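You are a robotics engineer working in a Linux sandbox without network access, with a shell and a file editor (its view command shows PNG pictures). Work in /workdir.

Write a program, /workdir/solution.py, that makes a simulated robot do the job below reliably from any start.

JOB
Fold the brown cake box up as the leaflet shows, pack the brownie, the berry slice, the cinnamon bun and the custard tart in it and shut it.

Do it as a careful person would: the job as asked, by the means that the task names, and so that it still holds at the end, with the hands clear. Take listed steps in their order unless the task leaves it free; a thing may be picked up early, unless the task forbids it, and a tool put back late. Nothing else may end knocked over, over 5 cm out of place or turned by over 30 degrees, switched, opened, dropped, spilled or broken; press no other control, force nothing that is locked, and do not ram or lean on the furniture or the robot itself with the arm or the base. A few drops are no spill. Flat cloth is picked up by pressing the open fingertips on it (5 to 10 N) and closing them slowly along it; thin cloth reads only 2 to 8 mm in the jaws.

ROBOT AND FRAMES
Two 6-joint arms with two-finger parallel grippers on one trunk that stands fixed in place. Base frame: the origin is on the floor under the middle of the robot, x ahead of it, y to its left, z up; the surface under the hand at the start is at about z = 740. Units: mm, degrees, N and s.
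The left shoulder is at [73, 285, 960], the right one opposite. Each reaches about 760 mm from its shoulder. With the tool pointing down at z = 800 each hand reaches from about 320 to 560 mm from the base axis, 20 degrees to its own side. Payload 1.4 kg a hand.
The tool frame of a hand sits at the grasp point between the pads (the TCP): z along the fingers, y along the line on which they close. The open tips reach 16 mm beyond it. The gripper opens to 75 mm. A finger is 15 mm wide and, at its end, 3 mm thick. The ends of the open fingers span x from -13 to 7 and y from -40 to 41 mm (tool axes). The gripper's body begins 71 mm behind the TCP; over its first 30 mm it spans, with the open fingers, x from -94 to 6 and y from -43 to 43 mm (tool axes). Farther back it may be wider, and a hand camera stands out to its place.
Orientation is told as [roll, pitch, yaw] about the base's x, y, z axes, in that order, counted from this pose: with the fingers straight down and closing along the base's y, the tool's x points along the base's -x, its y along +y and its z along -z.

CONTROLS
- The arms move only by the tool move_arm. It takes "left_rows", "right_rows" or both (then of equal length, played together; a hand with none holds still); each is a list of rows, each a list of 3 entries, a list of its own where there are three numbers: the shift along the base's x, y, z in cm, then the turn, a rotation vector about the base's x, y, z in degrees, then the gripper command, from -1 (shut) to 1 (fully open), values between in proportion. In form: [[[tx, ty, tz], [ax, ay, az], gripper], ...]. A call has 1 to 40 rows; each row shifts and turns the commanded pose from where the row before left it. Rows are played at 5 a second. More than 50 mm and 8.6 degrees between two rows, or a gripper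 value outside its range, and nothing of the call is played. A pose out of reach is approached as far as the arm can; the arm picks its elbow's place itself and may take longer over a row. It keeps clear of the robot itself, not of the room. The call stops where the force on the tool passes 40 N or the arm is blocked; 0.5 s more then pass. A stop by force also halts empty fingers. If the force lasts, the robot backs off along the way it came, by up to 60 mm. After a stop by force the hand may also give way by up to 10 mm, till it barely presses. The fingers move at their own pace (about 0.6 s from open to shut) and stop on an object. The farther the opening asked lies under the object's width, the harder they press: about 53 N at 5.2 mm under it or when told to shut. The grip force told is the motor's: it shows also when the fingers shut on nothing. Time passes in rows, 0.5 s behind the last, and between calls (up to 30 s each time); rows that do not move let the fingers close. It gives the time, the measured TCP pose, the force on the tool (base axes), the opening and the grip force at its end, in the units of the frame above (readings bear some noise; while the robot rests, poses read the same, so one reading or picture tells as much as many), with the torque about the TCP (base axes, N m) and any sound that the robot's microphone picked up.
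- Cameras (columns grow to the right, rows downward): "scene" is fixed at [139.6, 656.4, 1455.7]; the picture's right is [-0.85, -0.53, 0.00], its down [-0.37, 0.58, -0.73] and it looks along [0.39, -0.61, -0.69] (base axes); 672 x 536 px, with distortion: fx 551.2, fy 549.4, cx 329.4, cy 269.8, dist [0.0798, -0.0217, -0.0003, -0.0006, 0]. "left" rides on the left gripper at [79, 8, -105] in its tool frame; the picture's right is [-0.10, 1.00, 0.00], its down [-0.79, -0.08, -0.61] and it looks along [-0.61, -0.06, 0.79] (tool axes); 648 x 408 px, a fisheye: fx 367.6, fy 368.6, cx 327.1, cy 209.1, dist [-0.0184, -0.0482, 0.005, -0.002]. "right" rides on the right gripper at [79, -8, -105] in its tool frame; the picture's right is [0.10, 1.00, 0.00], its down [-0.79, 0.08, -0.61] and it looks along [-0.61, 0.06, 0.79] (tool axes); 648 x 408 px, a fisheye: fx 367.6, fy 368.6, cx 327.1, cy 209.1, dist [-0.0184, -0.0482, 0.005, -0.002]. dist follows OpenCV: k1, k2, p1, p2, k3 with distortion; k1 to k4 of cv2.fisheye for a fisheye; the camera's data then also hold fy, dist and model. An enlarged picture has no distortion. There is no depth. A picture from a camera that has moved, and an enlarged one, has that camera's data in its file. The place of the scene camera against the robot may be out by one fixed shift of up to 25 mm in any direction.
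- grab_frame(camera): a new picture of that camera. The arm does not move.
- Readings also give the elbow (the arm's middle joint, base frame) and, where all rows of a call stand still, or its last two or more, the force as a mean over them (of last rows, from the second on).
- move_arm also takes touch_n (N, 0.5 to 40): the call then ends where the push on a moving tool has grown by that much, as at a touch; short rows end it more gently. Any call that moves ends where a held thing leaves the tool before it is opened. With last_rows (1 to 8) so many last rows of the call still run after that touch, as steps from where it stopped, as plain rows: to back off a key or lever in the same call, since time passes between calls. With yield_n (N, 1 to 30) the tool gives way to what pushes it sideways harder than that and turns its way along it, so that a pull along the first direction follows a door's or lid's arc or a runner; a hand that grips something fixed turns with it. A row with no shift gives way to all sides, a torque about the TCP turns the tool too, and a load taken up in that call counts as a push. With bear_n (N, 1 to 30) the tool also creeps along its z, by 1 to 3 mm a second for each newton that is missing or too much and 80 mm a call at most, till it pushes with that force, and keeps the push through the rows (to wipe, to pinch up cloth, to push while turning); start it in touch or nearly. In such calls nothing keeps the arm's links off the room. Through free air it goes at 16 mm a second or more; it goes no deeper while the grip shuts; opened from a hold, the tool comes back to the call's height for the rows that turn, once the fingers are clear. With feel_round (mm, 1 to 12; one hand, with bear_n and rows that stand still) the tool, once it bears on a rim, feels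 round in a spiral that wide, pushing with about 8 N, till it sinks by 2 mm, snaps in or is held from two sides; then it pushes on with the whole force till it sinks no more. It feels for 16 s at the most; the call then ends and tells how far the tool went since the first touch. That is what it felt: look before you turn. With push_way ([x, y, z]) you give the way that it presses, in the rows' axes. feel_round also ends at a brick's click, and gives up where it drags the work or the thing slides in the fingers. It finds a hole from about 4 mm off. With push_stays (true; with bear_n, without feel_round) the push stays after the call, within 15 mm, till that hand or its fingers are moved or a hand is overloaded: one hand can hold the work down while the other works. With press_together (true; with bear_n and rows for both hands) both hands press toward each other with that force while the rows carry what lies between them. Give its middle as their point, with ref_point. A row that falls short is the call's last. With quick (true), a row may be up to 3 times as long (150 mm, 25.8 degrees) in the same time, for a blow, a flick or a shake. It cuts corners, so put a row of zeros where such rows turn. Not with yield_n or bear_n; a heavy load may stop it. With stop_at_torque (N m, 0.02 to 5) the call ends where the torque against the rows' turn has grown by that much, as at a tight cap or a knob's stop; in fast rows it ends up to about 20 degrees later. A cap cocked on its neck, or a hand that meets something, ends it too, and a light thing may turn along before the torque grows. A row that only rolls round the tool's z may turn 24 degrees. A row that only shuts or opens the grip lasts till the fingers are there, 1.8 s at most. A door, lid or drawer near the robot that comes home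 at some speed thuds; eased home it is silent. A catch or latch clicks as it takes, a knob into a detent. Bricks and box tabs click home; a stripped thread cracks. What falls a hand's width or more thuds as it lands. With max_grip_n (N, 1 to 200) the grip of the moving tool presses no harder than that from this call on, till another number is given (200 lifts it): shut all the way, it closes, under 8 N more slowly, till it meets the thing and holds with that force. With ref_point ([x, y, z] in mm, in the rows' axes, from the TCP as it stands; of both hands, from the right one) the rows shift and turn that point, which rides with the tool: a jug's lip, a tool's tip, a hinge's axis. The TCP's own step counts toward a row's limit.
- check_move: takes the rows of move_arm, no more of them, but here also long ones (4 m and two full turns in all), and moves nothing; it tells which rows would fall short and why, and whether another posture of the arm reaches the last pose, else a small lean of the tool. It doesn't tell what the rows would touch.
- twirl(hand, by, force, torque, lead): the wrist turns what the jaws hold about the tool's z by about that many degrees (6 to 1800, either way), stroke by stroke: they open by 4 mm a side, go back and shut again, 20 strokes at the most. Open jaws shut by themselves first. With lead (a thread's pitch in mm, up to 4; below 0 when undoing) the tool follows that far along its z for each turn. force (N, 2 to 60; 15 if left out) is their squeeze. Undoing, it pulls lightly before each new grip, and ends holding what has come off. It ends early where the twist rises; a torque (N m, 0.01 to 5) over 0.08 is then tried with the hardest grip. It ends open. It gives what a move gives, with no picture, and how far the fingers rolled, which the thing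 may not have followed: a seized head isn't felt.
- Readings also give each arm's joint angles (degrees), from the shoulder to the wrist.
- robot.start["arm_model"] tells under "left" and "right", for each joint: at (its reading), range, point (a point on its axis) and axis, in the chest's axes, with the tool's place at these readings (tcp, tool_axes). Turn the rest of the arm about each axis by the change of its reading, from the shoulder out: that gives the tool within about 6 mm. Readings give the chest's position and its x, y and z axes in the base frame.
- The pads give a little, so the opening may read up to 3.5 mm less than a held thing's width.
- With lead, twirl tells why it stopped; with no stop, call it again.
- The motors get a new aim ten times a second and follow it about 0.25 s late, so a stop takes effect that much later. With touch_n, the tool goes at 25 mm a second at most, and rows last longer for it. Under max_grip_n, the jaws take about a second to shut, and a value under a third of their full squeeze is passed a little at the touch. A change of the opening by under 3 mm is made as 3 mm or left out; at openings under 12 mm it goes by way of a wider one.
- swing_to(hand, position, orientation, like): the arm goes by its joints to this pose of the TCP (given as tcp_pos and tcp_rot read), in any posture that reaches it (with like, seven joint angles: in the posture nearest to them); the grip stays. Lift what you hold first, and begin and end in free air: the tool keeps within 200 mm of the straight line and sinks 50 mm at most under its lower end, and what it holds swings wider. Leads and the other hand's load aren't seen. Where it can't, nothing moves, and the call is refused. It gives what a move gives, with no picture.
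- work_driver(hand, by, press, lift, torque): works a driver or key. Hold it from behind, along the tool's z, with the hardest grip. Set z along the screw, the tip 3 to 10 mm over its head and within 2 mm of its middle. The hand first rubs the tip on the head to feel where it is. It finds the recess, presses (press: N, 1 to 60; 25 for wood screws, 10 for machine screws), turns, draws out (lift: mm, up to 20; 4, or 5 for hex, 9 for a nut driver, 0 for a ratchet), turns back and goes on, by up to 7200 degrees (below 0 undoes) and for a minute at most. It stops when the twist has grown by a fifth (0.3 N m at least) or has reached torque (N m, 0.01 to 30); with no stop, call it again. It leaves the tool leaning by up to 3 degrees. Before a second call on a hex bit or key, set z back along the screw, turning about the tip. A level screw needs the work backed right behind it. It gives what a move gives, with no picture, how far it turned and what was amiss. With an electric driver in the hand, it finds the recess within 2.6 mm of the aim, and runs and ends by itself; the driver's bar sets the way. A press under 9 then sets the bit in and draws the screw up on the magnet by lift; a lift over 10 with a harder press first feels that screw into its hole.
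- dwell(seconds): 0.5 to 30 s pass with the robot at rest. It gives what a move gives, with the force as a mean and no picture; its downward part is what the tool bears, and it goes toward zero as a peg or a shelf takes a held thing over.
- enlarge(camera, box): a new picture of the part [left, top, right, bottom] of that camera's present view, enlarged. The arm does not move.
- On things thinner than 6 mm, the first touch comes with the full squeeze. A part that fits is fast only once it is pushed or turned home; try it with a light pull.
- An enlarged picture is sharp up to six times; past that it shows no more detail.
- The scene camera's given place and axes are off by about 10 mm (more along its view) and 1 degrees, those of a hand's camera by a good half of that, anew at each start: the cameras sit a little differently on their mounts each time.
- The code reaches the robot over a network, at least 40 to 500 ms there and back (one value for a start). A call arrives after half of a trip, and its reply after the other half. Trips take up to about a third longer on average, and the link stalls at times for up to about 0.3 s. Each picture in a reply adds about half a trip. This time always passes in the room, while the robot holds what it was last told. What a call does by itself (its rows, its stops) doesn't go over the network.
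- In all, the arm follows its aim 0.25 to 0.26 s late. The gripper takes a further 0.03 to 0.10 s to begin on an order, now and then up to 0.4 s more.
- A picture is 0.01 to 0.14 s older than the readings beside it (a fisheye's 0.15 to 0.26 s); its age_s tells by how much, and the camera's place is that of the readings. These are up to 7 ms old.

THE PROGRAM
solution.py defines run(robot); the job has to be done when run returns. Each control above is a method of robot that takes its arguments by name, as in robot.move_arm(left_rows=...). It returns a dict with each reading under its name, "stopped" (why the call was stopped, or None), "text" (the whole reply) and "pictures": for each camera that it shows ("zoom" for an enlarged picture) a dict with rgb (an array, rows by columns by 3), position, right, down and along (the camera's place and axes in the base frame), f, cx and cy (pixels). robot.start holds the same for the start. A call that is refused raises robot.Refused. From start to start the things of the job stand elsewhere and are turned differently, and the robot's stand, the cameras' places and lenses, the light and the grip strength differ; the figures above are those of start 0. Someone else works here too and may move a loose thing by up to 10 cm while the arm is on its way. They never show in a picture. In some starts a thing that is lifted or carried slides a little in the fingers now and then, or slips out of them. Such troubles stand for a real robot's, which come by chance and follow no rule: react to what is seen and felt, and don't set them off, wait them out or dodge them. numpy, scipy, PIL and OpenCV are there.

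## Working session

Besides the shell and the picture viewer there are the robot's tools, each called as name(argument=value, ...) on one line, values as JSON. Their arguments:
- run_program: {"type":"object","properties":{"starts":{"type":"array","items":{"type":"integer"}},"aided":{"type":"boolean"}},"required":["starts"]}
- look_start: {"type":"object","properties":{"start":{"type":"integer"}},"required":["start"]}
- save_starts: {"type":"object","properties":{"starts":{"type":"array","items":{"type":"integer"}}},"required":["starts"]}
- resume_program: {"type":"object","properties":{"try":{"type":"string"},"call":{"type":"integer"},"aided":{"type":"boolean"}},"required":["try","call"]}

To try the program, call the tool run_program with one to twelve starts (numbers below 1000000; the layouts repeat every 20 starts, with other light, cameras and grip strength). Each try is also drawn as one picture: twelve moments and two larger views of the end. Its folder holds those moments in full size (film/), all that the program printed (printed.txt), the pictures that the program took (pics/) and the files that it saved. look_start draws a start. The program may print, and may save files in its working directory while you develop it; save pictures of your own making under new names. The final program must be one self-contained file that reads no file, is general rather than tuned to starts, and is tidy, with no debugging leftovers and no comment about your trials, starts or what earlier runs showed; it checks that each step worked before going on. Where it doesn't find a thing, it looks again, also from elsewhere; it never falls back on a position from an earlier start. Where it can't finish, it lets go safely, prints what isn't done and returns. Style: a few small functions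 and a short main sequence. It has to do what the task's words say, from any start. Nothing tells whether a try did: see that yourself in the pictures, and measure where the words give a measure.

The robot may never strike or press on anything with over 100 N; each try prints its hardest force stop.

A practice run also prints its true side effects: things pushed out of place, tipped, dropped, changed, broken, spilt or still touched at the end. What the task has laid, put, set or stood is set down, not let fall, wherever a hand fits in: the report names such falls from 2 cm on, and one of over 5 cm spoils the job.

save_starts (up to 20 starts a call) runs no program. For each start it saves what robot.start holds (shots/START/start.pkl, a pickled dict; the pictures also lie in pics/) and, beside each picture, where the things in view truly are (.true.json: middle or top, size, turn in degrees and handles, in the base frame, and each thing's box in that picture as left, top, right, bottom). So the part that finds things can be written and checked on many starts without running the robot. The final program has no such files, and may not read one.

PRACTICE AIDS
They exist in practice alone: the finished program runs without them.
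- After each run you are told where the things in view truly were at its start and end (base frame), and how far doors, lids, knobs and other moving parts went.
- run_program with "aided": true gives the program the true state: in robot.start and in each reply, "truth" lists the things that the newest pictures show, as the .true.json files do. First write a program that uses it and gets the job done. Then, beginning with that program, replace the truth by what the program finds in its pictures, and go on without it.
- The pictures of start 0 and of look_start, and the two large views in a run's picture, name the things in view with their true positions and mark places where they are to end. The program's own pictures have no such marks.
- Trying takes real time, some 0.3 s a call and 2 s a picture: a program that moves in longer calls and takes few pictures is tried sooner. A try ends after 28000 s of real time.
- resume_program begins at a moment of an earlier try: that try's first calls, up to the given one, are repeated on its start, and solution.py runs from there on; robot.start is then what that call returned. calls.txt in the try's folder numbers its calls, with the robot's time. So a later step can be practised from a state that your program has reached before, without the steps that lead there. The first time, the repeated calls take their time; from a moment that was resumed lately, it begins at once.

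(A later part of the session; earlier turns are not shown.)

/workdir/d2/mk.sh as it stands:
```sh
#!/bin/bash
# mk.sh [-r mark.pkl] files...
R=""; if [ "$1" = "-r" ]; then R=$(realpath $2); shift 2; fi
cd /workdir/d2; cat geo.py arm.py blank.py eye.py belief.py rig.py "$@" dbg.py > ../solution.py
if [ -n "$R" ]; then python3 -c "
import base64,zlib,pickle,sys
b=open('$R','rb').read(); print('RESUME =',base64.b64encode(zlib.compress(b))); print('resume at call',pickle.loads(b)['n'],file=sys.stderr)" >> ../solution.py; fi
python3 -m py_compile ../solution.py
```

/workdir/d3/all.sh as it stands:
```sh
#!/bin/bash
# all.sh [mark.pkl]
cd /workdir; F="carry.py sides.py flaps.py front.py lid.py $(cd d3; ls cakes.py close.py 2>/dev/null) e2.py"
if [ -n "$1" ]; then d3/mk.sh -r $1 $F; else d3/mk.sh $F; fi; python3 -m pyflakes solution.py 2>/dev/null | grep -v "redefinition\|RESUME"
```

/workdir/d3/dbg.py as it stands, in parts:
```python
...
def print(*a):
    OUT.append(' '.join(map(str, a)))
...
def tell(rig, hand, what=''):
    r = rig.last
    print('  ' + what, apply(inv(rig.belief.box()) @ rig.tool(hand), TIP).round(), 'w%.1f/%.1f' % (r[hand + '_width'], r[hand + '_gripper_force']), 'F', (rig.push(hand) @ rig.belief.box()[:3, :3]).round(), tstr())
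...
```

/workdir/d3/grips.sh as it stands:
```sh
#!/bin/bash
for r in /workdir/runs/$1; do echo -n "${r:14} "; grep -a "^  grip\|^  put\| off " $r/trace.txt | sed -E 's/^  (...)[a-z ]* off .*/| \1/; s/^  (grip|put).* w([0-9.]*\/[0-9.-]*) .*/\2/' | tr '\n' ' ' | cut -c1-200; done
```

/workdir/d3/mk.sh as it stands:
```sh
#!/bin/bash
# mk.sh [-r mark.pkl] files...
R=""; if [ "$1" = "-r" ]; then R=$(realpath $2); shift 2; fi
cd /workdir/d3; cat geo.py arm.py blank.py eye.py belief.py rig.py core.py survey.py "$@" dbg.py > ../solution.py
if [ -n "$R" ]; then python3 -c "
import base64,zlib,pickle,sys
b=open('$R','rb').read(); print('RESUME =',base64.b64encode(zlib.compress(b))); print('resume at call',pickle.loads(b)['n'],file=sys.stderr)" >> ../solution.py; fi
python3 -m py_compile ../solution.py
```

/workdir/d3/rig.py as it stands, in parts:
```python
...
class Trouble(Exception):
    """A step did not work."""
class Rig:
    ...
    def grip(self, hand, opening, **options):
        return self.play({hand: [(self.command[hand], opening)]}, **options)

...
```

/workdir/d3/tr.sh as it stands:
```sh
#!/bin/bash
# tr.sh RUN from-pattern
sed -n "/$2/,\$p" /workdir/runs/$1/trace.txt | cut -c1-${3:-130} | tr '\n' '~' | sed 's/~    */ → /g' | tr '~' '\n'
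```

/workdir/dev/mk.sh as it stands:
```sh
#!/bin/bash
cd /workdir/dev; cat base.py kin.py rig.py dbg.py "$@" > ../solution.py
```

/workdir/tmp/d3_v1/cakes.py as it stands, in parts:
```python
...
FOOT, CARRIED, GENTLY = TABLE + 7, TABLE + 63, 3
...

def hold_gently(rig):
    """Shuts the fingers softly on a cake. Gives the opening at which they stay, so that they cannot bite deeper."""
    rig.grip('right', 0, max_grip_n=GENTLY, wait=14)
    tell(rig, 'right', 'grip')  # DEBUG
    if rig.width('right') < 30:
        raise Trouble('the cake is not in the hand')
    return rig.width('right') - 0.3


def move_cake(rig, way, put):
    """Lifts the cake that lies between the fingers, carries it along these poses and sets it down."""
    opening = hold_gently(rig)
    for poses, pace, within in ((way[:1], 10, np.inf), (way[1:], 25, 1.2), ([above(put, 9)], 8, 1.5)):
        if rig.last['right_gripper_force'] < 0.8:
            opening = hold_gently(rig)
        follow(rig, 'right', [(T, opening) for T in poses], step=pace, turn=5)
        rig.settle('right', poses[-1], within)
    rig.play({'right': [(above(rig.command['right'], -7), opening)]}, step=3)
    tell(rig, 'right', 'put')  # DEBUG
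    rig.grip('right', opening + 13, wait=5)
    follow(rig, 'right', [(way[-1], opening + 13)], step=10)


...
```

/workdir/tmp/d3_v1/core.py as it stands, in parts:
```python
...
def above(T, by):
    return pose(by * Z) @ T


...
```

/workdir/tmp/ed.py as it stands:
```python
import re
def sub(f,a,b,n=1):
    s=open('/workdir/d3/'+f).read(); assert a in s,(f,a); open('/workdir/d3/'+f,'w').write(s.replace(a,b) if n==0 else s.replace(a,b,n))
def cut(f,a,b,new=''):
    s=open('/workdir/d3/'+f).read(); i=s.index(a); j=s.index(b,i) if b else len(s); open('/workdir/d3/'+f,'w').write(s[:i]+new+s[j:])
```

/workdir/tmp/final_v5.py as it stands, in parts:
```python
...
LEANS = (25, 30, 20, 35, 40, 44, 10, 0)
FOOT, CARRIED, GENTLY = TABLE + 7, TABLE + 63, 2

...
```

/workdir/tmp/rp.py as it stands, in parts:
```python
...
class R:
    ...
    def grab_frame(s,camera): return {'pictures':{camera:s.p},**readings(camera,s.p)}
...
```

resume_program(try="111_start352", call=575)

```text
start 352: the program ran to its end; ended at 1880 s after 497 calls; force stops 0; side effects: custard tart broken; picture: runs/113_start352/film.png
truly, at the start (base frame, mm): brown cake box middle [398.0, 190.0, 741.0], turned -8.0 degrees; brownie middle [411.0, -222.0, 759.0], turned 86.0 degrees; brown cake box inside top [398.0, 192.0, 743.0], turned -8.0 degrees; berry slice middle [421.0, -134.0, 759.0], turned 80.0 degrees; cinnamon bun middle [505.0, -232.0, 761.0], turned 103.0 degrees; custard tart middle [513.0, -145.0, 759.0], turned 83.0 degrees; brown cake box left front ear middle [270.0, 90.0, 741.0], turned to -0.0 degrees (shut 90.0, open 0.0); brown cake box front wall middle [381.0, 74.0, 741.0], turned to -0.0 degrees (shut 90.0, open 0.0); brown cake box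 wall top middle [377.0, 45.0, 741.0], turned to -0.0 degrees (shut 90.0, open 0.0); brown cake box left side middle [287.0, 206.0, 741.0], turned to 0.0 degrees (shut 90.0, open 0.0); brown cake box inner wall middle [373.0, 17.0, 741.0], turned to 0.0 degrees (shut 90.0, open 0.0); brown cake box right front ear middle [492.0, 57.0, 741.0], turned to -0.0 degrees (shut 90.0, open 0.0); brown cake box right side middle [509.0, 174.0, 741.0], turned to 0.0 degrees (shut 90.0, open 0.0); serving slate middle [462.0, -183.0, 744.0], turned 83.0 degrees; brown cake box left back ear middle [305.0, 322.0, 741.0], turned to 0.0 degrees (shut 90.0, open 0.0); brown cake box back wall middle [415.0, 306.0, 741.0], turned to -0.0 degrees (shut 90.0, open 0.0)
truly, at the end (base frame, mm): brown cake box middle [435.0, 91.0, 741.0], turned -25.0 degrees; brownie middle [411.0, -222.0, 759.0], turned 86.0 degrees; brown cake box inside top [436.0, 93.0, 743.0], turned -25.0 degrees; berry slice middle [421.0, -134.0, 759.0], turned 80.0 degrees; cinnamon bun middle [505.0, -232.0, 761.0], turned 103.0 degrees; custard tart middle [514.0, -145.0, 759.0], turned 82.0 degrees; serving slate middle [462.0, -183.0, 744.0], turned 83.0 degrees; brown cake box front wall middle [396.0, 8.0, 767.0], turned to 89.5 degrees (shut 90.0, open 0.0); brown cake box wall top middle [398.0, 11.0, 793.0], turned to 85.6 degrees (shut 90.0, open 0.0); brown cake box inner wall middle [399.0, 15.0, 768.0], turned to 93.6 degrees (shut 90.0, open 0.0); brown cake box right side middle [514.0, 54.0, 767.0], turned to 89.1 degrees (shut 90.0, open 0.0); brown cake box right back ear middle [526.0, 146.0, 767.0], turned to 90.4 degrees (shut 90.0, open 0.0); brown cake box left side middle [357.0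, 128.0, 767.0], turned to 89.9 degrees (shut 90.0, open 0.0); brown cake box back wall middle [485.0, 196.0, 749.0], turned to 16.5 degrees (shut 90.0, open 0.0); brown cake box left lid wing middle [435.0, 278.0, 844.0], turned to 97.1 degrees (shut 90.0, open 0.0); brown cake box left back ear middle [421.0, 196.0, 767.0], turned to 89.8 degrees (shut 90.0, open 0.0)
truly, parts that move: brown cake box left front ear turns from 90 (shut) to 0 (open) degrees: -0 at the start, -0 to -0 on the way, -0 at the end; brown cake box front wall turns from 90 (shut) to 0 (open) degrees: -0 at the start, -0 to 89.5 on the way, 89.5 at the end; brown cake box wall top turns from 90 (shut) to 0 (open) degrees: -0 at the start, -0 to 85.6 on the way, 85.6 at the end; brown cake box left side turns from 90 (shut) to 0 (open) degrees: 0 at the start, 0 to 89.9 on the way, 89.9 at the end; brown cake box inner wall turns from 90 (shut) to 0 (open) degrees: 0 at the start, 0 to 93.6 on the way, 93.6 at the end; brown cake box right front ear turns from 90 (shut) to 0 (open) degrees: -0 at the start, -0 to -0 on the way, -0 at the end; brown cake box right side turns from 90 (shut) to 0 (open) degrees: 0 at the start, 0 to 89.1 on the way, 89.1 at the end; brown cake box left back ear turns from 90 (shut) to 0 (open) degrees: 0 at the start, 0 to 89.8 on the way, 89.8 at the end
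1.0 49.0>48.8/2.8! 50.4>49.1/1.7! 51.1>51.3/1.1 50.4>49.7/1.4! 48.4>48.2/1.8! 48.8>49.1/1.6 50.0>49.5/2.0! 48.7>48.1/2.4! 49.2>48.6/1.6! 50.7>49.9/1.2! 49.8>49.1/1.2! 49.1>48.8/2.1! 48.5>48.2/2.2! 49.9>49.5/1.2! 48.4>48.1/2.1! 52.1>52.2/1.2 47.8>47.9/1.9! 48.7>48.4/1.8! 51.3>51.7/1.1! 48.2>47.3/2.5! 49.8>48.8/1.8! 45.1>44.8/2.5! 49.0>48.2/1.2! 47.3>47.0/2.6! 47.3>46.4/2.0 46.5>46.3/2.3! 45.9>46.1/2.6 48.3>47.5/1.5! 47.9>48.1/1.8! 50.5>50.2/1.1! 49.1>48.6/1.3! 47.8>47.2/2.0! 46.2>46.1/3.0! 46.7>46.6/2.7! 49.4>47.9/2.0! 50.3>49.0/1.3! 47.5>47.5/2.7 49.1>49.0/1.3! 48.9>48.2/1.2! 47.6>47.9/1.8!
2.0 46.3>46.1/2.2! 43.7>44.1/3.0 42.9>43.4/4.0 41.8>41.9/5.4! 43.7>43.9/3.2 42.6>43.2/4.2 45.8>45.5/2.1! 43.4>43.6/3.4 44.7>44.5/2.7! 43.6>43.4/3.0! 43.2>43.6/3.2 43.5>43.4/3.3! 44.8>44.5/3.1! 43.6>43.7/3.3! 44.8>44.5/2.8! 44.5>44.3/3.0! 43.7>44.3/2.9 43.8>44.1/2.8 43.8>44.1/3.1 42.5>42.5/4.4!
3.0 41.9>41.9/5.3! 41.0>41.8/5.4 43.1>42.8/4.0! 43.3>43.4/3.7! 43.7>43.4/3.3! 41.9>41.9/5.4! 41.7>41.8/5.4! 43.0>43.6/3.2 43.6>43.6/3.5! 40.9>41.6/5.5 41.5>42.1/5.0 42.5>42.7/3.5!
4.0 40.7>41.6/4.7 39.2>40.1/7.3 39.7>40.5/6.5 41.1>41.2/5.2 40.0>40.7/6.2 40.7>41.6/4.9
```

```bash
cd /workdir && cat > solution.py <<'E'
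import numpy as np
def run(robot):
    def go(w, n):
        for k in range(4):
            r = robot.move_arm(right_rows=[[[0, 0, 0], [0, 0, 0], w / 37.5 - 1]] * n, max_grip_n=200)
            if not r['stopped']: break
        return r, k
    def tart():
        return [t for t in robot.grab_frame(camera='right')['truth'] if 'tart' in str(t)]
    rng = np.random.default_rng(1)
    print(tart())
    for limit, count in ((1.0, 20), (1.0, 20), (1.0, 20)):
        out = []
        for i in range(count):
            w = 57 + rng.uniform(0, 3.2)
            go(w, 3)
            while w > 36:
                w -= 3.2
                r, k = go(w, 3)
                if r['right_gripper_force'] > limit: break
            out.append('%.1f/%.1f' % (r['right_width'], r['right_gripper_force']))
        print(limit, *out)
    go(75, 3)
    print(tart())
E
```

```text
(no output)
```

resume_program(try="111_start352", call=575, aided=true)

```text
start 352: the program ran to its end; ended at 1654 s after 326 calls; force stops 0; side effects: none; picture: runs/114_start352/film.png
truly, at the start (base frame, mm): brown cake box middle [398.0, 190.0, 741.0], turned -8.0 degrees; brownie middle [411.0, -222.0, 759.0], turned 86.0 degrees; brown cake box inside top [398.0, 192.0, 743.0], turned -8.0 degrees; berry slice middle [421.0, -134.0, 759.0], turned 80.0 degrees; cinnamon bun middle [505.0, -232.0, 761.0], turned 103.0 degrees; custard tart middle [513.0, -145.0, 759.0], turned 83.0 degrees; brown cake box left front ear middle [270.0, 90.0, 741.0], turned to -0.0 degrees (shut 90.0, open 0.0); brown cake box front wall middle [381.0, 74.0, 741.0], turned to -0.0 degrees (shut 90.0, open 0.0); brown cake box wall top middle [377.0, 45.0, 741.0], turned to -0.0 degrees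 (shut 90.0, open 0.0); brown cake box left side middle [287.0, 206.0, 741.0], turned to 0.0 degrees (shut 90.0, open 0.0); brown cake box inner wall middle [373.0, 17.0, 741.0], turned to 0.0 degrees (shut 90.0, open 0.0); brown cake box right front ear middle [492.0, 57.0, 741.0], turned to -0.0 degrees (shut 90.0, open 0.0); brown cake box right side middle [509.0, 174.0, 741.0], turned to 0.0 degrees (shut 90.0, open 0.0); serving slate middle [462.0, -183.0, 744.0], turned 83.0 degrees; brown cake box left back ear middle [305.0, 322.0, 741.0], turned to 0.0 degrees (shut 90.0, open 0.0); brown cake box back wall middle [415.0, 306.0, 741.0], turned to -0.0 degrees (shut 90.0, open 0.0)
truly, at the end (base frame, mm): brown cake box middle [435.0, 91.0, 741.0], turned -25.0 degrees; brownie middle [411.0, -222.0, 759.0], turned 86.0 degrees; brown cake box inside top [436.0, 93.0, 743.0], turned -25.0 degrees; berry slice middle [421.0, -134.0, 759.0], turned 80.0 degrees; cinnamon bun middle [505.0, -232.0, 761.0], turned 103.0 degrees; custard tart middle [513.0, -145.0, 759.0], turned 83.0 degrees; serving slate middle [462.0, -183.0, 744.0], turned 83.0 degrees; brown cake box front wall middle [396.0, 8.0, 767.0], turned to 89.5 degrees (shut 90.0, open 0.0); brown cake box wall top middle [398.0, 11.0, 793.0], turned to 85.6 degrees (shut 90.0, open 0.0); brown cake box inner wall middle [399.0, 15.0, 768.0], turned to 93.6 degrees (shut 90.0, open 0.0); brown cake box right side middle [514.0, 54.0, 767.0], turned to 89.1 degrees (shut 90.0, open 0.0); brown cake box right back ear middle [526.0, 146.0, 767.0], turned to 90.4 degrees (shut 90.0, open 0.0); brown cake box left side middle [357.0, 128.0, 767.0], turned to 89.9 degrees (shut 90.0, open 0.0);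 brown cake box back wall middle [485.0, 196.0, 749.0], turned to 16.5 degrees (shut 90.0, open 0.0); brown cake box left lid wing middle [435.0, 278.0, 844.0], turned to 97.1 degrees (shut 90.0, open 0.0); brown cake box left back ear middle [421.0, 196.0, 767.0], turned to 89.8 degrees (shut 90.0, open 0.0)
truly, parts that move: brown cake box left front ear turns from 90 (shut) to 0 (open) degrees: -0 at the start, -0 to -0 on the way, -0 at the end; brown cake box front wall turns from 90 (shut) to 0 (open) degrees: -0 at the start, -0 to 89.5 on the way, 89.5 at the end; brown cake box wall top turns from 90 (shut) to 0 (open) degrees: -0 at the start, -0 to 85.6 on the way, 85.6 at the end; brown cake box left side turns from 90 (shut) to 0 (open) degrees: 0 at the start, 0 to 89.9 on the way, 89.9 at the end; brown cake box inner wall turns from 90 (shut) to 0 (open) degrees: 0 at the start, 0 to 93.6 on the way, 93.6 at the end; brown cake box right front ear turns from 90 (shut) to 0 (open) degrees: -0 at the start, -0 to -0 on the way, -0 at the end; brown cake box right side turns from 90 (shut) to 0 (open) degrees: 0 at the start, 0 to 89.1 on the way, 89.1 at the end; brown cake box left back ear turns from 90 (shut) to 0 (open) degrees: 0 at the start, 0 to 89.8 on the way, 89.8 at the end
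[{'name': 'custard tart', 'centre': [513.0, -145.0, 759.0], 'size': [54.0, 54.0, 22.0], 'yaw': 83.0, 'tilt': 0, 'foot_top_z': [748.0, 770.0]}]
1.0 48.8/1.9 50.0/1.3 47.5/2.4 49.9/1.4 50.0/1.4 48.4/1.8 49.9/1.1 48.2/1.9 48.8/1.3 47.3/2.4 48.8/1.8 48.4/2.0 47.9/1.9 49.3/1.7 47.9/3.0 52.0/1.1 48.2/1.5 45.2/3.7 47.5/2.1 48.1/1.6
1.0 46.1/2.8 48.4/1.4 47.9/1.7 47.7/1.1 46.6/2.2 46.3/2.7 47.3/1.7 47.9/1.7 47.2/1.8 46.8/1.9 49.1/1.6 47.5/1.6 46.1/2.6 48.2/1.4 49.5/1.6 46.4/2.5 47.0/1.7 48.2/1.6 49.0/1.1 47.3/1.8
1.0 46.1/2.8 46.6/2.4 47.9/1.7 48.4/1.8 48.4/1.7 47.9/1.8 48.2/1.4 48.2/1.8 47.7/1.5 46.3/2.8 46.1/2.4 46.6/2.6 48.2/1.2 48.4/1.1 47.9/2.1 47.3/2.2 50.2/1.2 46.6/1.8 47.2/2.0 47.5/1.3
[{'name': 'custard tart', 'centre': [513.0, -145.0, 759.0], 'size': [54.0, 54.0, 22.0], 'yaw': 83.0, 'tilt': 0, 'foot_top_z': [748.0, 770.0]}]
```

```bash
cd /workdir && cat > tmp/e.py <<'E'
exec(open('tmp/ed.py').read())
s=open('d3/cakes.py').read()
a,b=s.index('def hold_gently'),s.index('def move_cake')
s=s[:a]+'''def hold_gently(rig, force):
    """Closes the fingers on a cake in small steps, so that they cannot overrun, till they press with this force. Gives their opening."""
    while rig.last['right_gripper_force'] < force:
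        if rig.opening['right'] < 33:
            raise Trouble('the cake is not in the hand')
        rig.grip('right', rig.opening['right'] - 3.2, wait=2)
        if force < 1: tell(rig, 'right', 'more')  # DEBUG
    if force > 1: tell(rig, 'right', 'grip')  # DEBUG
    return rig.opening['right']


'''+s[b:]
open('d3/cakes.py','w').write(s)
sub('cakes.py','''    for poses, pace, within in ((way[:1], 10, np.inf), (way[1:], 25, 1.2), ([above(put, 9)], 8, 1.5)):
        opening = hold_gently(rig)
''','''    for force, poses, pace, within in ((1.3, way[:1], 10, np.inf), (0.35, way[1:], 25, 1.2), (0.35, [above(put, 9)], 8, 1.5)):
        opening = hold_gently(rig, force)
''')
sub('cakes.py','FOOT, CARRIED, GENTLY = TABLE + 7, TABLE + 63, 2','FOOT, CARRIED = TABLE + 7, TABLE + 63')
E
python3 tmp/e.py; grep -n GENTLY d3/*.py; d3/all.sh; echo built
```

```text
built
```

run_program(starts=[357,352,348,342], aided=true)

```text
start 357: the program ran to its end; ended at 1247 s after 628 calls; force stops 1, the hardest at 40 N; side effects: none; picture: runs/115_start357/film.png
truly, at the start (base frame, mm): brown cake box middle [431.0, 278.0, 741.0], turned -24.0 degrees; brownie middle [533.0, -55.0, 759.0], turned -95.0 degrees; brown cake box inside top [432.0, 279.0, 743.0], turned -24.0 degrees; berry slice middle [521.0, -143.0, 759.0], turned -101.0 degrees; cinnamon bun middle [440.0, -42.0, 761.0], turned -78.0 degrees; custard tart middle [429.0, -130.0, 759.0], turned -98.0 degrees; brown cake box left front ear middle [281.0, 217.0, 741.0], turned to -0.0 degrees (shut 90.0, open 0.0); brown cake box inner wall middle [359.0, 119.0, 741.0], turned to 0.0 degrees (shut 90.0, open 0.0); brown cake box wall top middle [371.0, 145.0, 741.0], turned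 to -0.0 degrees (shut 90.0, open 0.0); brown cake box front wall middle [383.0, 171.0, 741.0], turned to -0.0 degrees (shut 90.0, open 0.0); brown cake box left side middle [329.0, 324.0, 741.0], turned to 0.0 degrees (shut 90.0, open 0.0); brown cake box right front ear middle [484.0, 124.0, 741.0], turned to -0.0 degrees (shut 90.0, open 0.0); brown cake box right side middle [533.0, 231.0, 741.0], turned to 0.0 degrees (shut 90.0, open 0.0); brown cake box left back ear middle [378.0, 430.0, 741.0], turned to 0.0 degrees (shut 90.0, open 0.0); brown cake box back wall middle [480.0, 384.0, 741.0], turned to -0.0 degrees (shut 90.0, open 0.0); serving slate middle [481.0, -93.0, 744.0], turned -98.0 degrees
truly, at the end (base frame, mm): brown cake box left back ear middle [361.0, 229.0, 767.0], turned to 89.6 degrees (shut 90.0, open 0.0); brown cake box back wall middle [414.0, 206.0, 767.0], turned to 87.7 degrees (shut 90.0, open 0.0); brown cake box left lid wing middle [303.0, 164.0, 769.0], turned to 96.7 degrees (shut 90.0, open 0.0); brown cake box lid middle [375.0, 130.0, 789.0], turned to 94.5 degrees (shut 90.0, open 0.0); brown cake box left side middle [295.0, 164.0, 767.0], turned to 89.6 degrees (shut 90.0, open 0.0); brown cake box right side middle [449.0, 84.0, 767.0], turned to 89.6 degrees (shut 90.0, open 0.0); brown cake box wall top middle [331.0, 45.0, 793.0], turned to 84.0 degrees (shut 90.0, open 0.0); brown cake box inner wall middle [333.0, 49.0, 768.0], turned to 95.1 degrees (shut 90.0, open 0.0); brown cake box front wall middle [329.0, 42.0, 767.0], turned to 89.5 degrees (shut 90.0, open 0.0); leaflet middle [750.0, 254.0, 873.0], turned -101.0 degrees
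truly, parts that move: brown cake box left front ear turns from 90 (shut) to 0 (open) degrees: -0 at the start, -2.5 to 164.4 on the way, 89.6 at the end; brown cake box inner wall turns from 90 (shut) to 0 (open) degrees: 0 at the start, 0 to 110 on the way, 95.1 at the end; brown cake box wall top turns from 90 (shut) to 0 (open) degrees: -0 at the start, -0 to 98 on the way, 84 at the end; brown cake box front wall turns from 90 (shut) to 0 (open) degrees: -0 at the start, -0 to 90.7 on the way, 89.5 at the end; brown cake box left side turns from 90 (shut) to 0 (open) degrees: 0 at the start, 0 to 135.7 on the way, 89.6 at the end; brown cake box right front ear turns from 90 (shut) to 0 (open) degrees: -0 at the start, -24.1 to 162.9 on the way, 89.6 at the end; brown cake box right side turns from 90 (shut) to 0 (open) degrees: 0 at the start, 0 to 148.9 on the way, 89.6 at the end; brown cake box left back ear turns from 90 (shut) to 0 (open) degrees: 0 at the start, -2.4 to 165 on the way, 89.6 at the end
a 0s b 442s c 581s d 698s e 773s f 937s g 1166s h 1246s | 4 retries

start 352: the program ran to its end; ended at 1479 s after 712 calls; force stops 0; side effects: none; picture: runs/115_start352/film.png
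truly, at the start (base frame, mm): brown cake box middle [398.0, 190.0, 741.0], turned -8.0 degrees; brownie middle [411.0, -222.0, 759.0], turned 86.0 degrees; brown cake box inside top [398.0, 192.0, 743.0], turned -8.0 degrees; berry slice middle [421.0, -134.0, 759.0], turned 80.0 degrees; cinnamon bun middle [505.0, -232.0, 761.0], turned 103.0 degrees; custard tart middle [513.0, -145.0, 759.0], turned 83.0 degrees; brown cake box left front ear middle [270.0, 90.0, 741.0], turned to -0.0 degrees (shut 90.0, open 0.0); brown cake box front wall middle [381.0, 74.0, 741.0], turned to -0.0 degrees (shut 90.0, open 0.0); brown cake box wall top middle [377.0, 45.0, 741.0], turned to -0.0 degrees (shut 90.0, open 0.0); brown cake box left side middle [287.0, 206.0, 741.0], turned to 0.0 degrees (shut 90.0, open 0.0); brown cake box inner wall middle [373.0, 17.0, 741.0], turned to 0.0 degrees (shut 90.0, open 0.0); brown cake box right front ear middle [492.0, 57.0, 741.0], turned to -0.0 degrees (shut 90.0, open 0.0); brown cake box right side middle [509.0, 174.0, 741.0], turned to 0.0 degrees (shut 90.0, open 0.0); serving slate middle [462.0, -183.0, 744.0], turned 83.0 degrees; brown cake box left back ear middle [305.0, 322.0, 741.0], turned to 0.0 degrees (shut 90.0, open 0.0); brown cake box back wall middle [415.0, 306.0, 741.0], turned to -0.0 degrees (shut 90.0, open 0.0)
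truly, at the end (base frame, mm): brown cake box middle [438.0, 93.0, 741.0], turned -25.0 degrees; brown cake box left back ear middle [423.0, 198.0, 767.0], turned to 89.5 degrees (shut 90.0, open 0.0); brown cake box left lid wing middle [367.0, 131.0, 769.0], turned to 95.8 degrees (shut 90.0, open 0.0); brown cake box left side middle [359.0, 130.0, 767.0], turned to 89.8 degrees (shut 90.0, open 0.0); brown cake box back wall middle [477.0, 177.0, 767.0], turned to 87.7 degrees (shut 90.0, open 0.0); brown cake box lid middle [441.0, 99.0, 789.0], turned to 94.5 degrees (shut 90.0, open 0.0); brown cake box wall top middle [400.0, 13.0, 793.0], turned to 83.9 degrees (shut 90.0, open 0.0); brown cake box inner wall middle [402.0, 16.0, 768.0], turned to 95.3 degrees (shut 90.0, open 0.0); brown cake box front wall middle [399.0, 10.0, 767.0], turned to 89.5 degrees (shut 90.0, open 0.0); brown cake box right side middle [516.0, 56.0, 767.0], turned to 89.6 degrees (shut 90.0, open 0.0)
truly, parts that move: brown cake box left front ear turns from 90 (shut) to 0 (open) degrees: -0 at the start, -0 to 166.9 on the way, 89.6 at the end; brown cake box front wall turns from 90 (shut) to 0 (open) degrees: -0 at the start, -0 to 90.7 on the way, 89.5 at the end; brown cake box wall top turns from 90 (shut) to 0 (open) degrees: -0 at the start, -0 to 97.3 on the way, 83.9 at the end; brown cake box left side turns from 90 (shut) to 0 (open) degrees: 0 at the start, 0 to 131.6 on the way, 89.8 at the end; brown cake box inner wall turns from 90 (shut) to 0 (open) degrees: 0 at the start, 0 to 108.1 on the way, 95.3 at the end; brown cake box right front ear turns from 90 (shut) to 0 (open) degrees: -0 at the start, -24.2 to 161.5 on the way, 89.6 at the end; brown cake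 box right side turns from 90 (shut) to 0 (open) degrees: 0 at the start, 0 to 148.9 on the way, 89.6 at the end; brown cake box left back ear turns from 90 (shut) to 0 (open) degrees: 0 at the start, 0 to 166.5 on the way, 89.5 at the end
a 0s b 532s c 789s d 896s e 970s f 1164s g 1405s h 1478s | 0 retries

start 348: the program ran to its end; ended at 1453 s after 759 calls; force stops 1, the hardest at 42 N; side effects: none; picture: runs/115_start348/film.png
truly, at the start (base frame, mm): brown cake box middle [421.0, 246.0, 741.0], turned -10.0 degrees; brownie middle [485.0, -137.0, 759.0], turned -7.0 degrees; brown cake box inside top [421.0, 247.0, 743.0], turned -10.0 degrees; berry slice middle [573.0, -152.0, 759.0], turned -13.0 degrees; cinnamon bun middle [469.0, -230.0, 761.0], turned 10.0 degrees; custard tart middle [556.0, -244.0, 759.0], turned -10.0 degrees; brown cake box inner wall middle [389.0, 74.0, 741.0], turned to 0.0 degrees (shut 90.0, open 0.0); brown cake box wall top middle [394.0, 102.0, 741.0], turned to -0.0 degrees (shut 90.0, open 0.0); brown cake box left front ear middle [290.0, 150.0, 741.0], turned to -0.0 degrees (shut 90.0, open 0.0); brown cake box front wall middle [400.0, 130.0, 741.0], turned to -0.0 degrees (shut 90.0, open 0.0); serving slate middle [521.0, -191.0, 744.0], turned -10.0 degrees; brown cake box left side middle [311.0, 266.0, 741.0], turned to 0.0 degrees (shut 90.0, open 0.0); brown cake box right front ear middle [510.0, 110.0, 741.0], turned to -0.0 degrees (shut 90.0, open 0.0); brown cake box right side middle [531.0, 225.0, 741.0], turned to 0.0 degrees (shut 90.0, open 0.0); brown cake box left back ear middle [332.0, 381.0, 741.0], turned to 0.0 degrees (shut 90.0, open 0.0); brown cake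 box back wall middle [442.0, 361.0, 741.0], turned to -0.0 degrees (shut 90.0, open 0.0)
truly, at the end (base frame, mm): brown cake box back wall middle [356.0, 219.0, 767.0], turned to 87.7 degrees (shut 90.0, open 0.0); brown cake box lid middle [365.0, 134.0, 789.0], turned to 94.5 degrees (shut 90.0, open 0.0); brown cake box left lid wing middle [286.0, 124.0, 769.0], turned to 96.4 degrees (shut 90.0, open 0.0); brown cake box left side middle [279.0, 118.0, 767.0], turned to 89.6 degrees (shut 90.0, open 0.0); brown cake box right side middle [452.0, 136.0, 767.0], turned to 89.6 degrees (shut 90.0, open 0.0); brown cake box wall top middle [374.0, 39.0, 793.0], turned to 83.1 degrees (shut 90.0, open 0.0); brown cake box inner wall middle [374.0, 43.0, 768.0], turned to 96.0 degrees (shut 90.0, open 0.0)
truly, parts that move: brown cake box inner wall turns from 90 (shut) to 0 (open) degrees: 0 at the start, 0 to 109.2 on the way, 96 at the end; brown cake box wall top turns from 90 (shut) to 0 (open) degrees: -0 at the start, -0 to 97.5 on the way, 83.1 at the end; brown cake box left front ear turns from 90 (shut) to 0 (open) degrees: -0 at the start, -1 to 162.7 on the way, 89.6 at the end; brown cake box front wall turns from 90 (shut) to 0 (open) degrees: -0 at the start, -0 to 90.7 on the way, 89.5 at the end; brown cake box left side turns from 90 (shut) to 0 (open) degrees: 0 at the start, 0 to 134.7 on the way, 89.6 at the end; brown cake box right front ear turns from 90 (shut) to 0 (open) degrees: -0 at the start, -24.5 to 160.8 on the way, 89.6 at the end; brown cake box right side turns from 90 (shut) to 0 (open) degrees: 0 at the start, 0 to 149 on the way, 89.6 at the end; brown cake box left back ear turns from 90 (shut) to 0 (open) degrees: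 0 at the start, -1 to 166 on the way, 89.5 at the end
a 0s b 504s c 728s d 823s e 894s f 1086s g 1370s h 1453s | 3 retries

start 342: the program ran to its end; ended at 1291 s after 620 calls; force stops 0; side effects: none; picture: runs/115_start342/film.png
truly, at the start (base frame, mm): brown cake box middle [469.0, 113.0, 741.0], turned 15.0 degrees; brownie middle [667.0, -244.0, 759.0], turned 168.0 degrees; brown cake box inside top [469.0, 115.0, 743.0], turned 15.0 degrees; berry slice middle [581.0, -223.0, 759.0], turned 162.0 degrees; cinnamon bun middle [690.0, -153.0, 761.0], turned -175.0 degrees; custard tart middle [604.0, -133.0, 759.0], turned 165.0 degrees; brown cake box left side middle [361.0, 84.0, 741.0], turned to 0.0 degrees (shut 90.0, open 0.0); brown cake box left back ear middle [331.0, 196.0, 741.0], turned to 0.0 degrees (shut 90.0, open 0.0); brown cake box back wall middle [439.0, 226.0, 741.0], turned to -0.0 degrees (shut 90.0, open 0.0); brown cake box left front ear middle [392.0, -30.0, 741.0], turned to -0.0 degrees (shut 90.0, open 0.0); brown cake box left lid wing middle [310.0, 311.0, 741.0], turned to 0.0 degrees (shut 90.0, open 0.0); brown cake box front wall middle [500.0, 0.0, 741.0], turned to -0.0 degrees (shut 90.0, open 0.0); brown cake box lid middle [409.0, 334.0, 741.0], turned to 0.0 degrees (shut 90.0, open 0.0); brown cake box wall top middle [508.0, -28.0, 741.0], turned to -0.0 degrees (shut 90.0, open 0.0); brown cake box right side middle [578.0, 143.0, 741.0], turned to 0.0 degrees (shut 90.0, open 0.0); brown cake box inner wall middle [515.0, -55.0, 741.0], turned to 0.0 degrees (shut 90.0, open 0.0)
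truly, at the end (base frame, mm): brown cake box left back ear middle [364.0, 186.0, 767.0], turned to 89.5 degrees (shut 90.0, open 0.0); brown cake box back wall middle [418.0, 164.0, 767.0], turned to 87.7 degrees (shut 90.0, open 0.0); brown cake box left lid wing middle [308.0, 120.0, 769.0], turned to 96.0 degrees (shut 90.0, open 0.0); brown cake box lid middle [381.0, 87.0, 789.0], turned to 94.5 degrees (shut 90.0, open 0.0); brown cake box left side middle [300.0, 119.0, 767.0], turned to 89.6 degrees (shut 90.0, open 0.0); brown cake box right lid wing middle [451.0, 50.0, 769.0], turned to 97.2 degrees (shut 90.0, open 0.0); brown cake box right side middle [456.0, 43.0, 767.0], turned to 89.6 degrees (shut 90.0, open 0.0); brown cake box wall top middle [339.0, 1.0, 793.0], turned to 83.1 degrees (shut 90.0, open 0.0); brown cake box lid flap middle [343.0, 9.0, 765.0], turned to 85.3 degrees (shut 90.0, open 0.0); brown cake box inner wall middle [341.0, 5.0, 768.0], turned to 96.0 degrees (shut 90.0, open 0.0); brown cake box front wall middle [338.0, -2.0, 767.0], turned to 89.5 degrees (shut 90.0, open 0.0); leaflet middle [799.0, 206.0, 873.0], turned -73.0 degrees
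truly, parts that move: brown cake box left side turns from 90 (shut) to 0 (open) degrees: 0 at the start, 0 to 133.6 on the way, 89.6 at the end; brown cake box left back ear turns from 90 (shut) to 0 (open) degrees: 0 at the start, 0 to 166.6 on the way, 89.5 at the end; brown cake box back wall turns from 90 (shut) to 0 (open) degrees: -0 at the start, -1.4 to 90.5 on the way, 87.7 at the end; brown cake box left front ear turns from 90 (shut) to 0 (open) degrees: -0 at the start, -0 to 163 on the way, 89.6 at the end; brown cake box left lid wing turns from 90 (shut) to 0 (open) degrees: 0 at the start, 0 to 172 on the way, 96 at the end; brown cake box front wall turns from 90 (shut) to 0 (open) degrees: -0 at the start, -0 to 90.7 on the way, 89.5 at the end; brown cake box lid turns from 90 (shut) to 0 (open) degrees: 0 at the start, -1.1 to 101 on the way, 94.5 at the end; brown cake box wall top turns from 90 (shut) to 0 (open) degrees: -0 at the start, -0 to 98.3 on the way, 83.1 at the end
a 0s b 409s c 604s d 710s e 790s f 974s g 1212s h 1290s | 0 retries
```

```bash
cd /workdir && d3/grips.sh '115_*' | tail -60; d3/tr.sh 115_start357 "mark a" | head -80
```

```text
115_start342 | cus 49.6/1.6 49.6/1.4 | ber 51.4/3.3 51.4/3.2 | bro 45.1/3.9 45.1/4.4 | cin 49.2/1.3 49.2/0.9 
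115_start348 | cin 50.0/1.4 49.8/0.8 | bro 47.9/1.9 | ber 39.4/2.6 39.3/2.3 | cus 49.6/1.3 49.5/0.6 | bro 45.2/27.8 | bro 44.5/2.6 44.5/2.9 
115_start352 | cus 49.0/1.9 49.0/1.7 | ber 56.2/1.5 56.3/2.5 | bro 49.3/1.3 49.3/1.1 | cin 49.7/1.4 49.7/1.7 
115_start357 | cus 47.4/2.6 | cus 48.1/4.5 48.8/2.0 | ber 54.8/2.0 54.8/1.1 | bro 48.5/1.4 48.5/1.3 | cin 50.0/9.1 48.5/0.9 
== mark a call 0 0s T[431 278 741 -24.0 ]
edge 236.0 slate [464.1 -97.5  80.9] 1 (np.True_, np.True_, np.True_, np.False_, np.True_) B[435 279 740.5 -24.1 ]
  room 36 (0, -1, 10)
  bite 0: (-2.6) (-2.8 -23N) (-2.8) (-2.8 -23N) 25 36 40 → side+=18/17 
  bite 17: 43 57 63 → side+=32/29 
  place room 35 [395. 240.   0.]
  place room 28 [395.  240.  -24.5]
  room 37 (90,) → 
  room 36 (0, -1, 10)
  ! 141 ['stopped in row 1: the force at 40 N']
Another try to raise the right side wall: the left hand ran into something. → side+=37/36 
  room 35 (0, 1, 10)
  bite 37: 67 83 95 107 113 117 → side+=63/62 
  bite 63: 89 103 115 121 125 128 → side+=72/72 
  room 17 (15, 1)
  rolled 147 w4.4 [ -2.  -1. -24.] → side+=84/84 ear+-=-13/-13 ear++=-13/-13 
  room 19 (0, -1)
  rolled 149 w3.3 [  2.   1. -24.] → 
  room 23 (35, 1, 20)
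  bite -0: (-2.3) (-2.2 -22N) (-2.2) (-2.3 -24N) 24 36 41 → side-=16/17 
  bite 16: 43 57 64 → side-=31/30 
  bite 31: 54 66 70 71 71 71 71 → side-=40/38 
  place room 26 [375. 240.   0.]
  room 40 (0, 1, 25, -1) → 
  room 24 (-35, -1, 20)
  bite 39: 64 78 90 101 107 114 → side-=59/58 
  bite 59: 83 98 108 117 120 125 131 → side-=70/71 
  bite 71: 98 108 120 125 131 136 → side-=76/76 
== mark b call 240 442s T[373 237 742 0.0 side-=76 ear+-=-14 side+=86 ear++=-14]
  room 32 (166, 12, 0, -20, -1)
  rolled 162 w2.2 [  1.   7. -24.] → ear-+=84/84 
  rolled 165 w1.9 [-2.  3. -6.] → ear-+=89/90 
  room 31 (166, 12, 0, -35, -1)
  rolled 164 w1.9 [ -1.   1. -11.] → ear--=87/86 
  room 37 (166, 12, 0, 0, 1)
  rolled 163 w1.9 [ -0.  -1. -12.] → ear++=86/85 
  rolled 163 w2.2 [ -2.  -1. -11.] → ear+-=87/85 
== mark c call 295 581s T[380 238 742 0.0 ear--=86 ear+-=85 ear-+=89 ear++=85]
  place room 9 [330. 195. -11.]
  room 54 (20, 1, -35, 1) → front=17/16 
  room 5 (35, 25, 1) (32, -1, 15)
  ! 608 ["left hand out of reach: row 5 (row 5: the arm would meet the robot's body; short by 5.0 mm and 0.0 degrees)"]
Another try to fold the front wall: the left hand ran into something. → 
  room 3 (50, 0, 1) (32, -1, 15)
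  ! 619 ["left hand out of reach: row 5 (row 5: the arm would meet the robot's body; short by 4.0 mm and 0.0 degrees)"]
Another try to fold the front wall: the left hand ran into something.
  ! 621 ['left hand out of reach: row 5 (row 5: joint 6 at its end (1 is at the shoulder); short by 6.0 mm and 0.0 degrees)'] → 
  room 4 (35, 25, 1) (32, -1, 15)
  64/6/5 87/6/5 91/19/12 91/56/12 91/82/11 90/98/14 90/98/41 90/98/59
  closed w9.2 90 75 106 89 89.2
  middle -2.7 tilt 0.0
  ! 687 ['heard: click, click']
  rim [ 38. -87.  58.] w0.0/43.6 F [-1. -1. -6.] T[325 194 741 -11.0 ear--=90 inner=98 rim=81 front=90 side-=89 ear+-=90 side+=89] → front=91/90 rim=82/81 inner=98/98 side-=90/89 ear--=90/90 side+=89/89 ear+-=90/90 
== mark d call 370 698s T[325 194 742 -11.0 ]
  room 13 (30, 30, -1)
  place room 19 [390. 130.   5.]
  room 46 (0, 1, 20)
  lifted 0 103 → lid=40/41 
  lifted 87 31 → back=37/87 lid=48/46 ear++=85/89 
== mark e call 401 773s T[389 124 741 4.0 rim=83 back=87 ear++=89 lid=46]
  place room 11 [430. 170.  -8.]
  room 20 (135, 12, -15, -20, 1)
  rolled 134 w2.2 [ 5. -0. -1.] → back=37/87 tuck=-10/-10 wing-=64/69 
  room 39 (-25, 1)
  squeezed 172 w4.8 → back=33/87 tuck=-4/-6 wing-=96/97 
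  place room 14 [375. 140.  30.]
  room 39 (135, 12, 0, 0, -1)
  rolled 133 w2.2 [-2. -0. -2.] → back=29/87 wing+=64/68 
  room 34 (0, -1)
  squeezed 172 w4.4 → back=30/87 tuck=-8/-8 wing+=98/97 
  place room 15 [400. 170.   0.]
  room 38 (38, 40, -1)
  rolled 116 w2.2 [-0.  0. -1.] → back=19/87 tuck=58/59 
== mark f call 464 937s T[394 172 741 -2.0 inner=96 ear++=85 wing-=97 tuck=59 wing+=97]
  place room 13 [370. 130. -25.]
  room 25 (25, 0, 0)
  custard tart off [-0.6 -1. ] (25, 0, 0)
  grip [ 170. -211.   17.] w47.4/2.6 F [-1. -1.  0.] T[371 130 741 -27.0 back=17]
  more [ 170. -211.   72.] w45.9/0.0 F [1. 0. 1.] T[371 130 741 -27.0 ]
  more [ 170. -211.   72.] w42.5/0.1 F [-1. -0.  1.] T[371 130 741 -27.0 ]
```

```bash
cd /workdir && d3/tr.sh 115_start348 "mark f" | head -120; cat d3/tr.sh; cat d3/final.sh; wc -l d3/*.py
```

```text
== mark f call 546 1086s T[397 170 741 -2.0 inner=96 rim=84 back=22 wing-=97 lid=43 tuck=60 wing+=97]
  place room 13 [370.  80. -25.]
  ! 1100 ["right hand out of reach: row 8 (row 8: the arm would meet the robot's body; short by 11.0 mm and 0.0 degrees)"]
  room 21 (25, 120, 0)
  cinnamon bun off [-0.1  1. ] (25, 120, 0)
  grip [ 227. -242.   19.] w50.0/1.4 F [-1. -1.  0.] T[371 80 741 -26.0 back=15]
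  put [-35.  39.  16.] w49.8/0.8 F [-1.  0. -1.] T[371 80 741 -26.0 ]
  room 37 (25, 180, 0)
  brownie off [-0.6  2. ] (25, 180, 0)
  grip [ 199. -146.   19.] w47.9/1.9 F [ 1.  2. -1.] T[371 80 741 -26.0 ]
  more [35. 40. 76.] w47.8/0.0 F [ 1.  2. -0.] T[344 107 741 -37.0 ]
  more [34. 39. 76.] w42.7/0.1 F [1. 3. 0.] T[344 107 741 -37.0 ]
  more [35. 40. 76.] w39.8/0.0 F [ 1.  2. -0.] T[344 107 741 -37.0 ]
  more [34. 38. 74.] w36.7/0.1 F [-0. -2.  0.] T[344 107 741 -37.0 ]
  more [33. 38. 74.] w33.7/0.0 F [-0.  1.  1.] T[344 107 741 -37.0 ]
  more [34. 38. 74.] w30.8/0.0 F [0. 1. 0.] T[344 107 741 -37.0 ]
Another try to pack a cake: the cake is not in the hand.
  v622 right 48/194 B[376 91 735.9 -28.2 front=89 rim=82 inner=98 back=13 lid=41 tuck=56 side-=88 ear--=90 ear-+=89 wing-=96 side+
  room 21 (25, 0, 0)
  berry slice off [ 1.9 -2.3] (25, 0, 0)
  grip [338. -70.  21.] w39.4/2.6 F [ 2.  2. -0.] T[344 107 741 -37.0 ]
  put [36. 40. 19.] w39.3/2.3 F [ 0. -1. -0.] T[344 107 741 -37.0 ]
  room 31 (25, 150, 0)
  custard tart off [-5.8  3.3] (25, 150, 0)
  grip [ 378. -161.   21.] w49.6/1.3 F [2. 2. 0.] T[344 107 741 -37.0 ]
  put [-35. -30.  17.] w49.5/0.6 F [-0.  1. -2.] T[344 107 741 -37.0 ]
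  room 12 (20, 270, 12)
  brownie off [-3.7 -1.5] (20, 270, 12)
  grip [126. -29.  17.] w45.2/27.8 F [ 1.  3. -1.] T[344 107 741 -37.0 ]
  more [126. -31.  73.] w46.6/0.1 F [-0.  0.  1.] T[344 107 741 -37.0 ]
  more [126. -31.  74.] w42.7/0.0 F [-0.  1.  1.] T[344 107 741 -37.0 ]
  more [126. -30.  74.] w39.6/0.1 F [1. 0. 1.] T[344 107 741 -37.0 ]
  more [126. -30.  74.] w36.6/0.1 F [-1.  1.  0.] T[344 107 741 -37.0 ]
  more [126. -30.  74.] w33.7/0.2 F [1. 1. 1.] T[344 107 741 -37.0 ]
  more [126. -30.  74.] w30.6/0.1 F [0. 2. 0.] T[344 107 741 -37.0 ]
Another try to pack a cake: the cake is not in the hand.
  room 18 (10, 270, 0)
  brownie off [-2.6 -1.9] (10, 270, 0)
  grip [130. -29.  18.] w44.5/2.6 F [-1. -3. -1.] T[344 107 741 -37.0 ]
  put [ 35. -32.  23.] w44.5/2.9 F [-0. -1. -1.] T[344 107 741 -37.0 ] → true: bro [ 38 -30  13] 90 ber [37 39 13] 0 cin [-35  33  15] 162 cus [-31 -36  13] 156 → seen: [36. 36.] [-33.  28.] [ 36. -32.] [-32. -37.]
== mark g call 723 1370s T[344 107 741 -37.0 ]
  room 11 (30, 30, -1)
  place room 13 [370. 130.   5.]
  room 18 (0, 1, 5) (0, -1, 35) → | L83,33 0 R2,32 -1: 40/50/60 | L-2,39 -5 R4,31 -4: 90/57/60 | L-4,40 -5 R5,30 -4: 90/77/60 TILT1 | L0,41 0 R3,31 -1: 90/75/60 → back=90/90 lid=75/75 tuck=59/60  → | L1,41 -2 R-14,87 -4: 86/79/84 | L3,41 -5 R-22,82 -7: 86/80/107 | L2,41 -5 R-21,67 -4: 87/84/110 | L1,42 -4 R-16,61 -3: 87/85 → lid=103/94 tuck=72/85 
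== mark h call 759 1453s T[365 127 741 6.0 back=88 ear++=90 lid=94 tuck=85]
#!/bin/bash
# tr.sh RUN from-pattern
sed -n "/$2/,\$p" /workdir/runs/$1/trace.txt | cut -c1-${3:-130} | tr '\n' '~' | sed 's/~    */ → /g' | tr '~' '\n'
#!/bin/bash
cd /workdir/d3
( cat head.txt; for m in geo arm blank eye belief rig core survey carry sides flaps front lid cakes close main; do cat $m.py; done ) | grep -v '# DEBUG$' | python3 -c "
import sys,re; print(re.sub(r'\n{4,}','\n\n\n',sys.stdin.read()).rstrip())" > /workdir/solution.py
cd /workdir; python3 d3/lint.py; wc solution.py
   101 d3/arm.py
   153 d3/belief.py
   113 d3/blank.py
   201 d3/cakes.py
    95 d3/carry.py
    85 d3/close.py
   259 d3/core.py
   112 d3/dbg.py
    15 d3/e1.py
    19 d3/e2.py
    19 d3/e2_full.py
    40 d3/e3.py
     7 d3/e4.py
    98 d3/eye.py
    81 d3/flaps.py
   116 d3/front.py
   110 d3/geo.py
   112 d3/lid.py
    24 d3/lint.py
    22 d3/main.py
    50 d3/off.py
   148 d3/rig.py
    50 d3/shut.py
    88 d3/sides.py
   142 d3/survey.py
  2260 total
```

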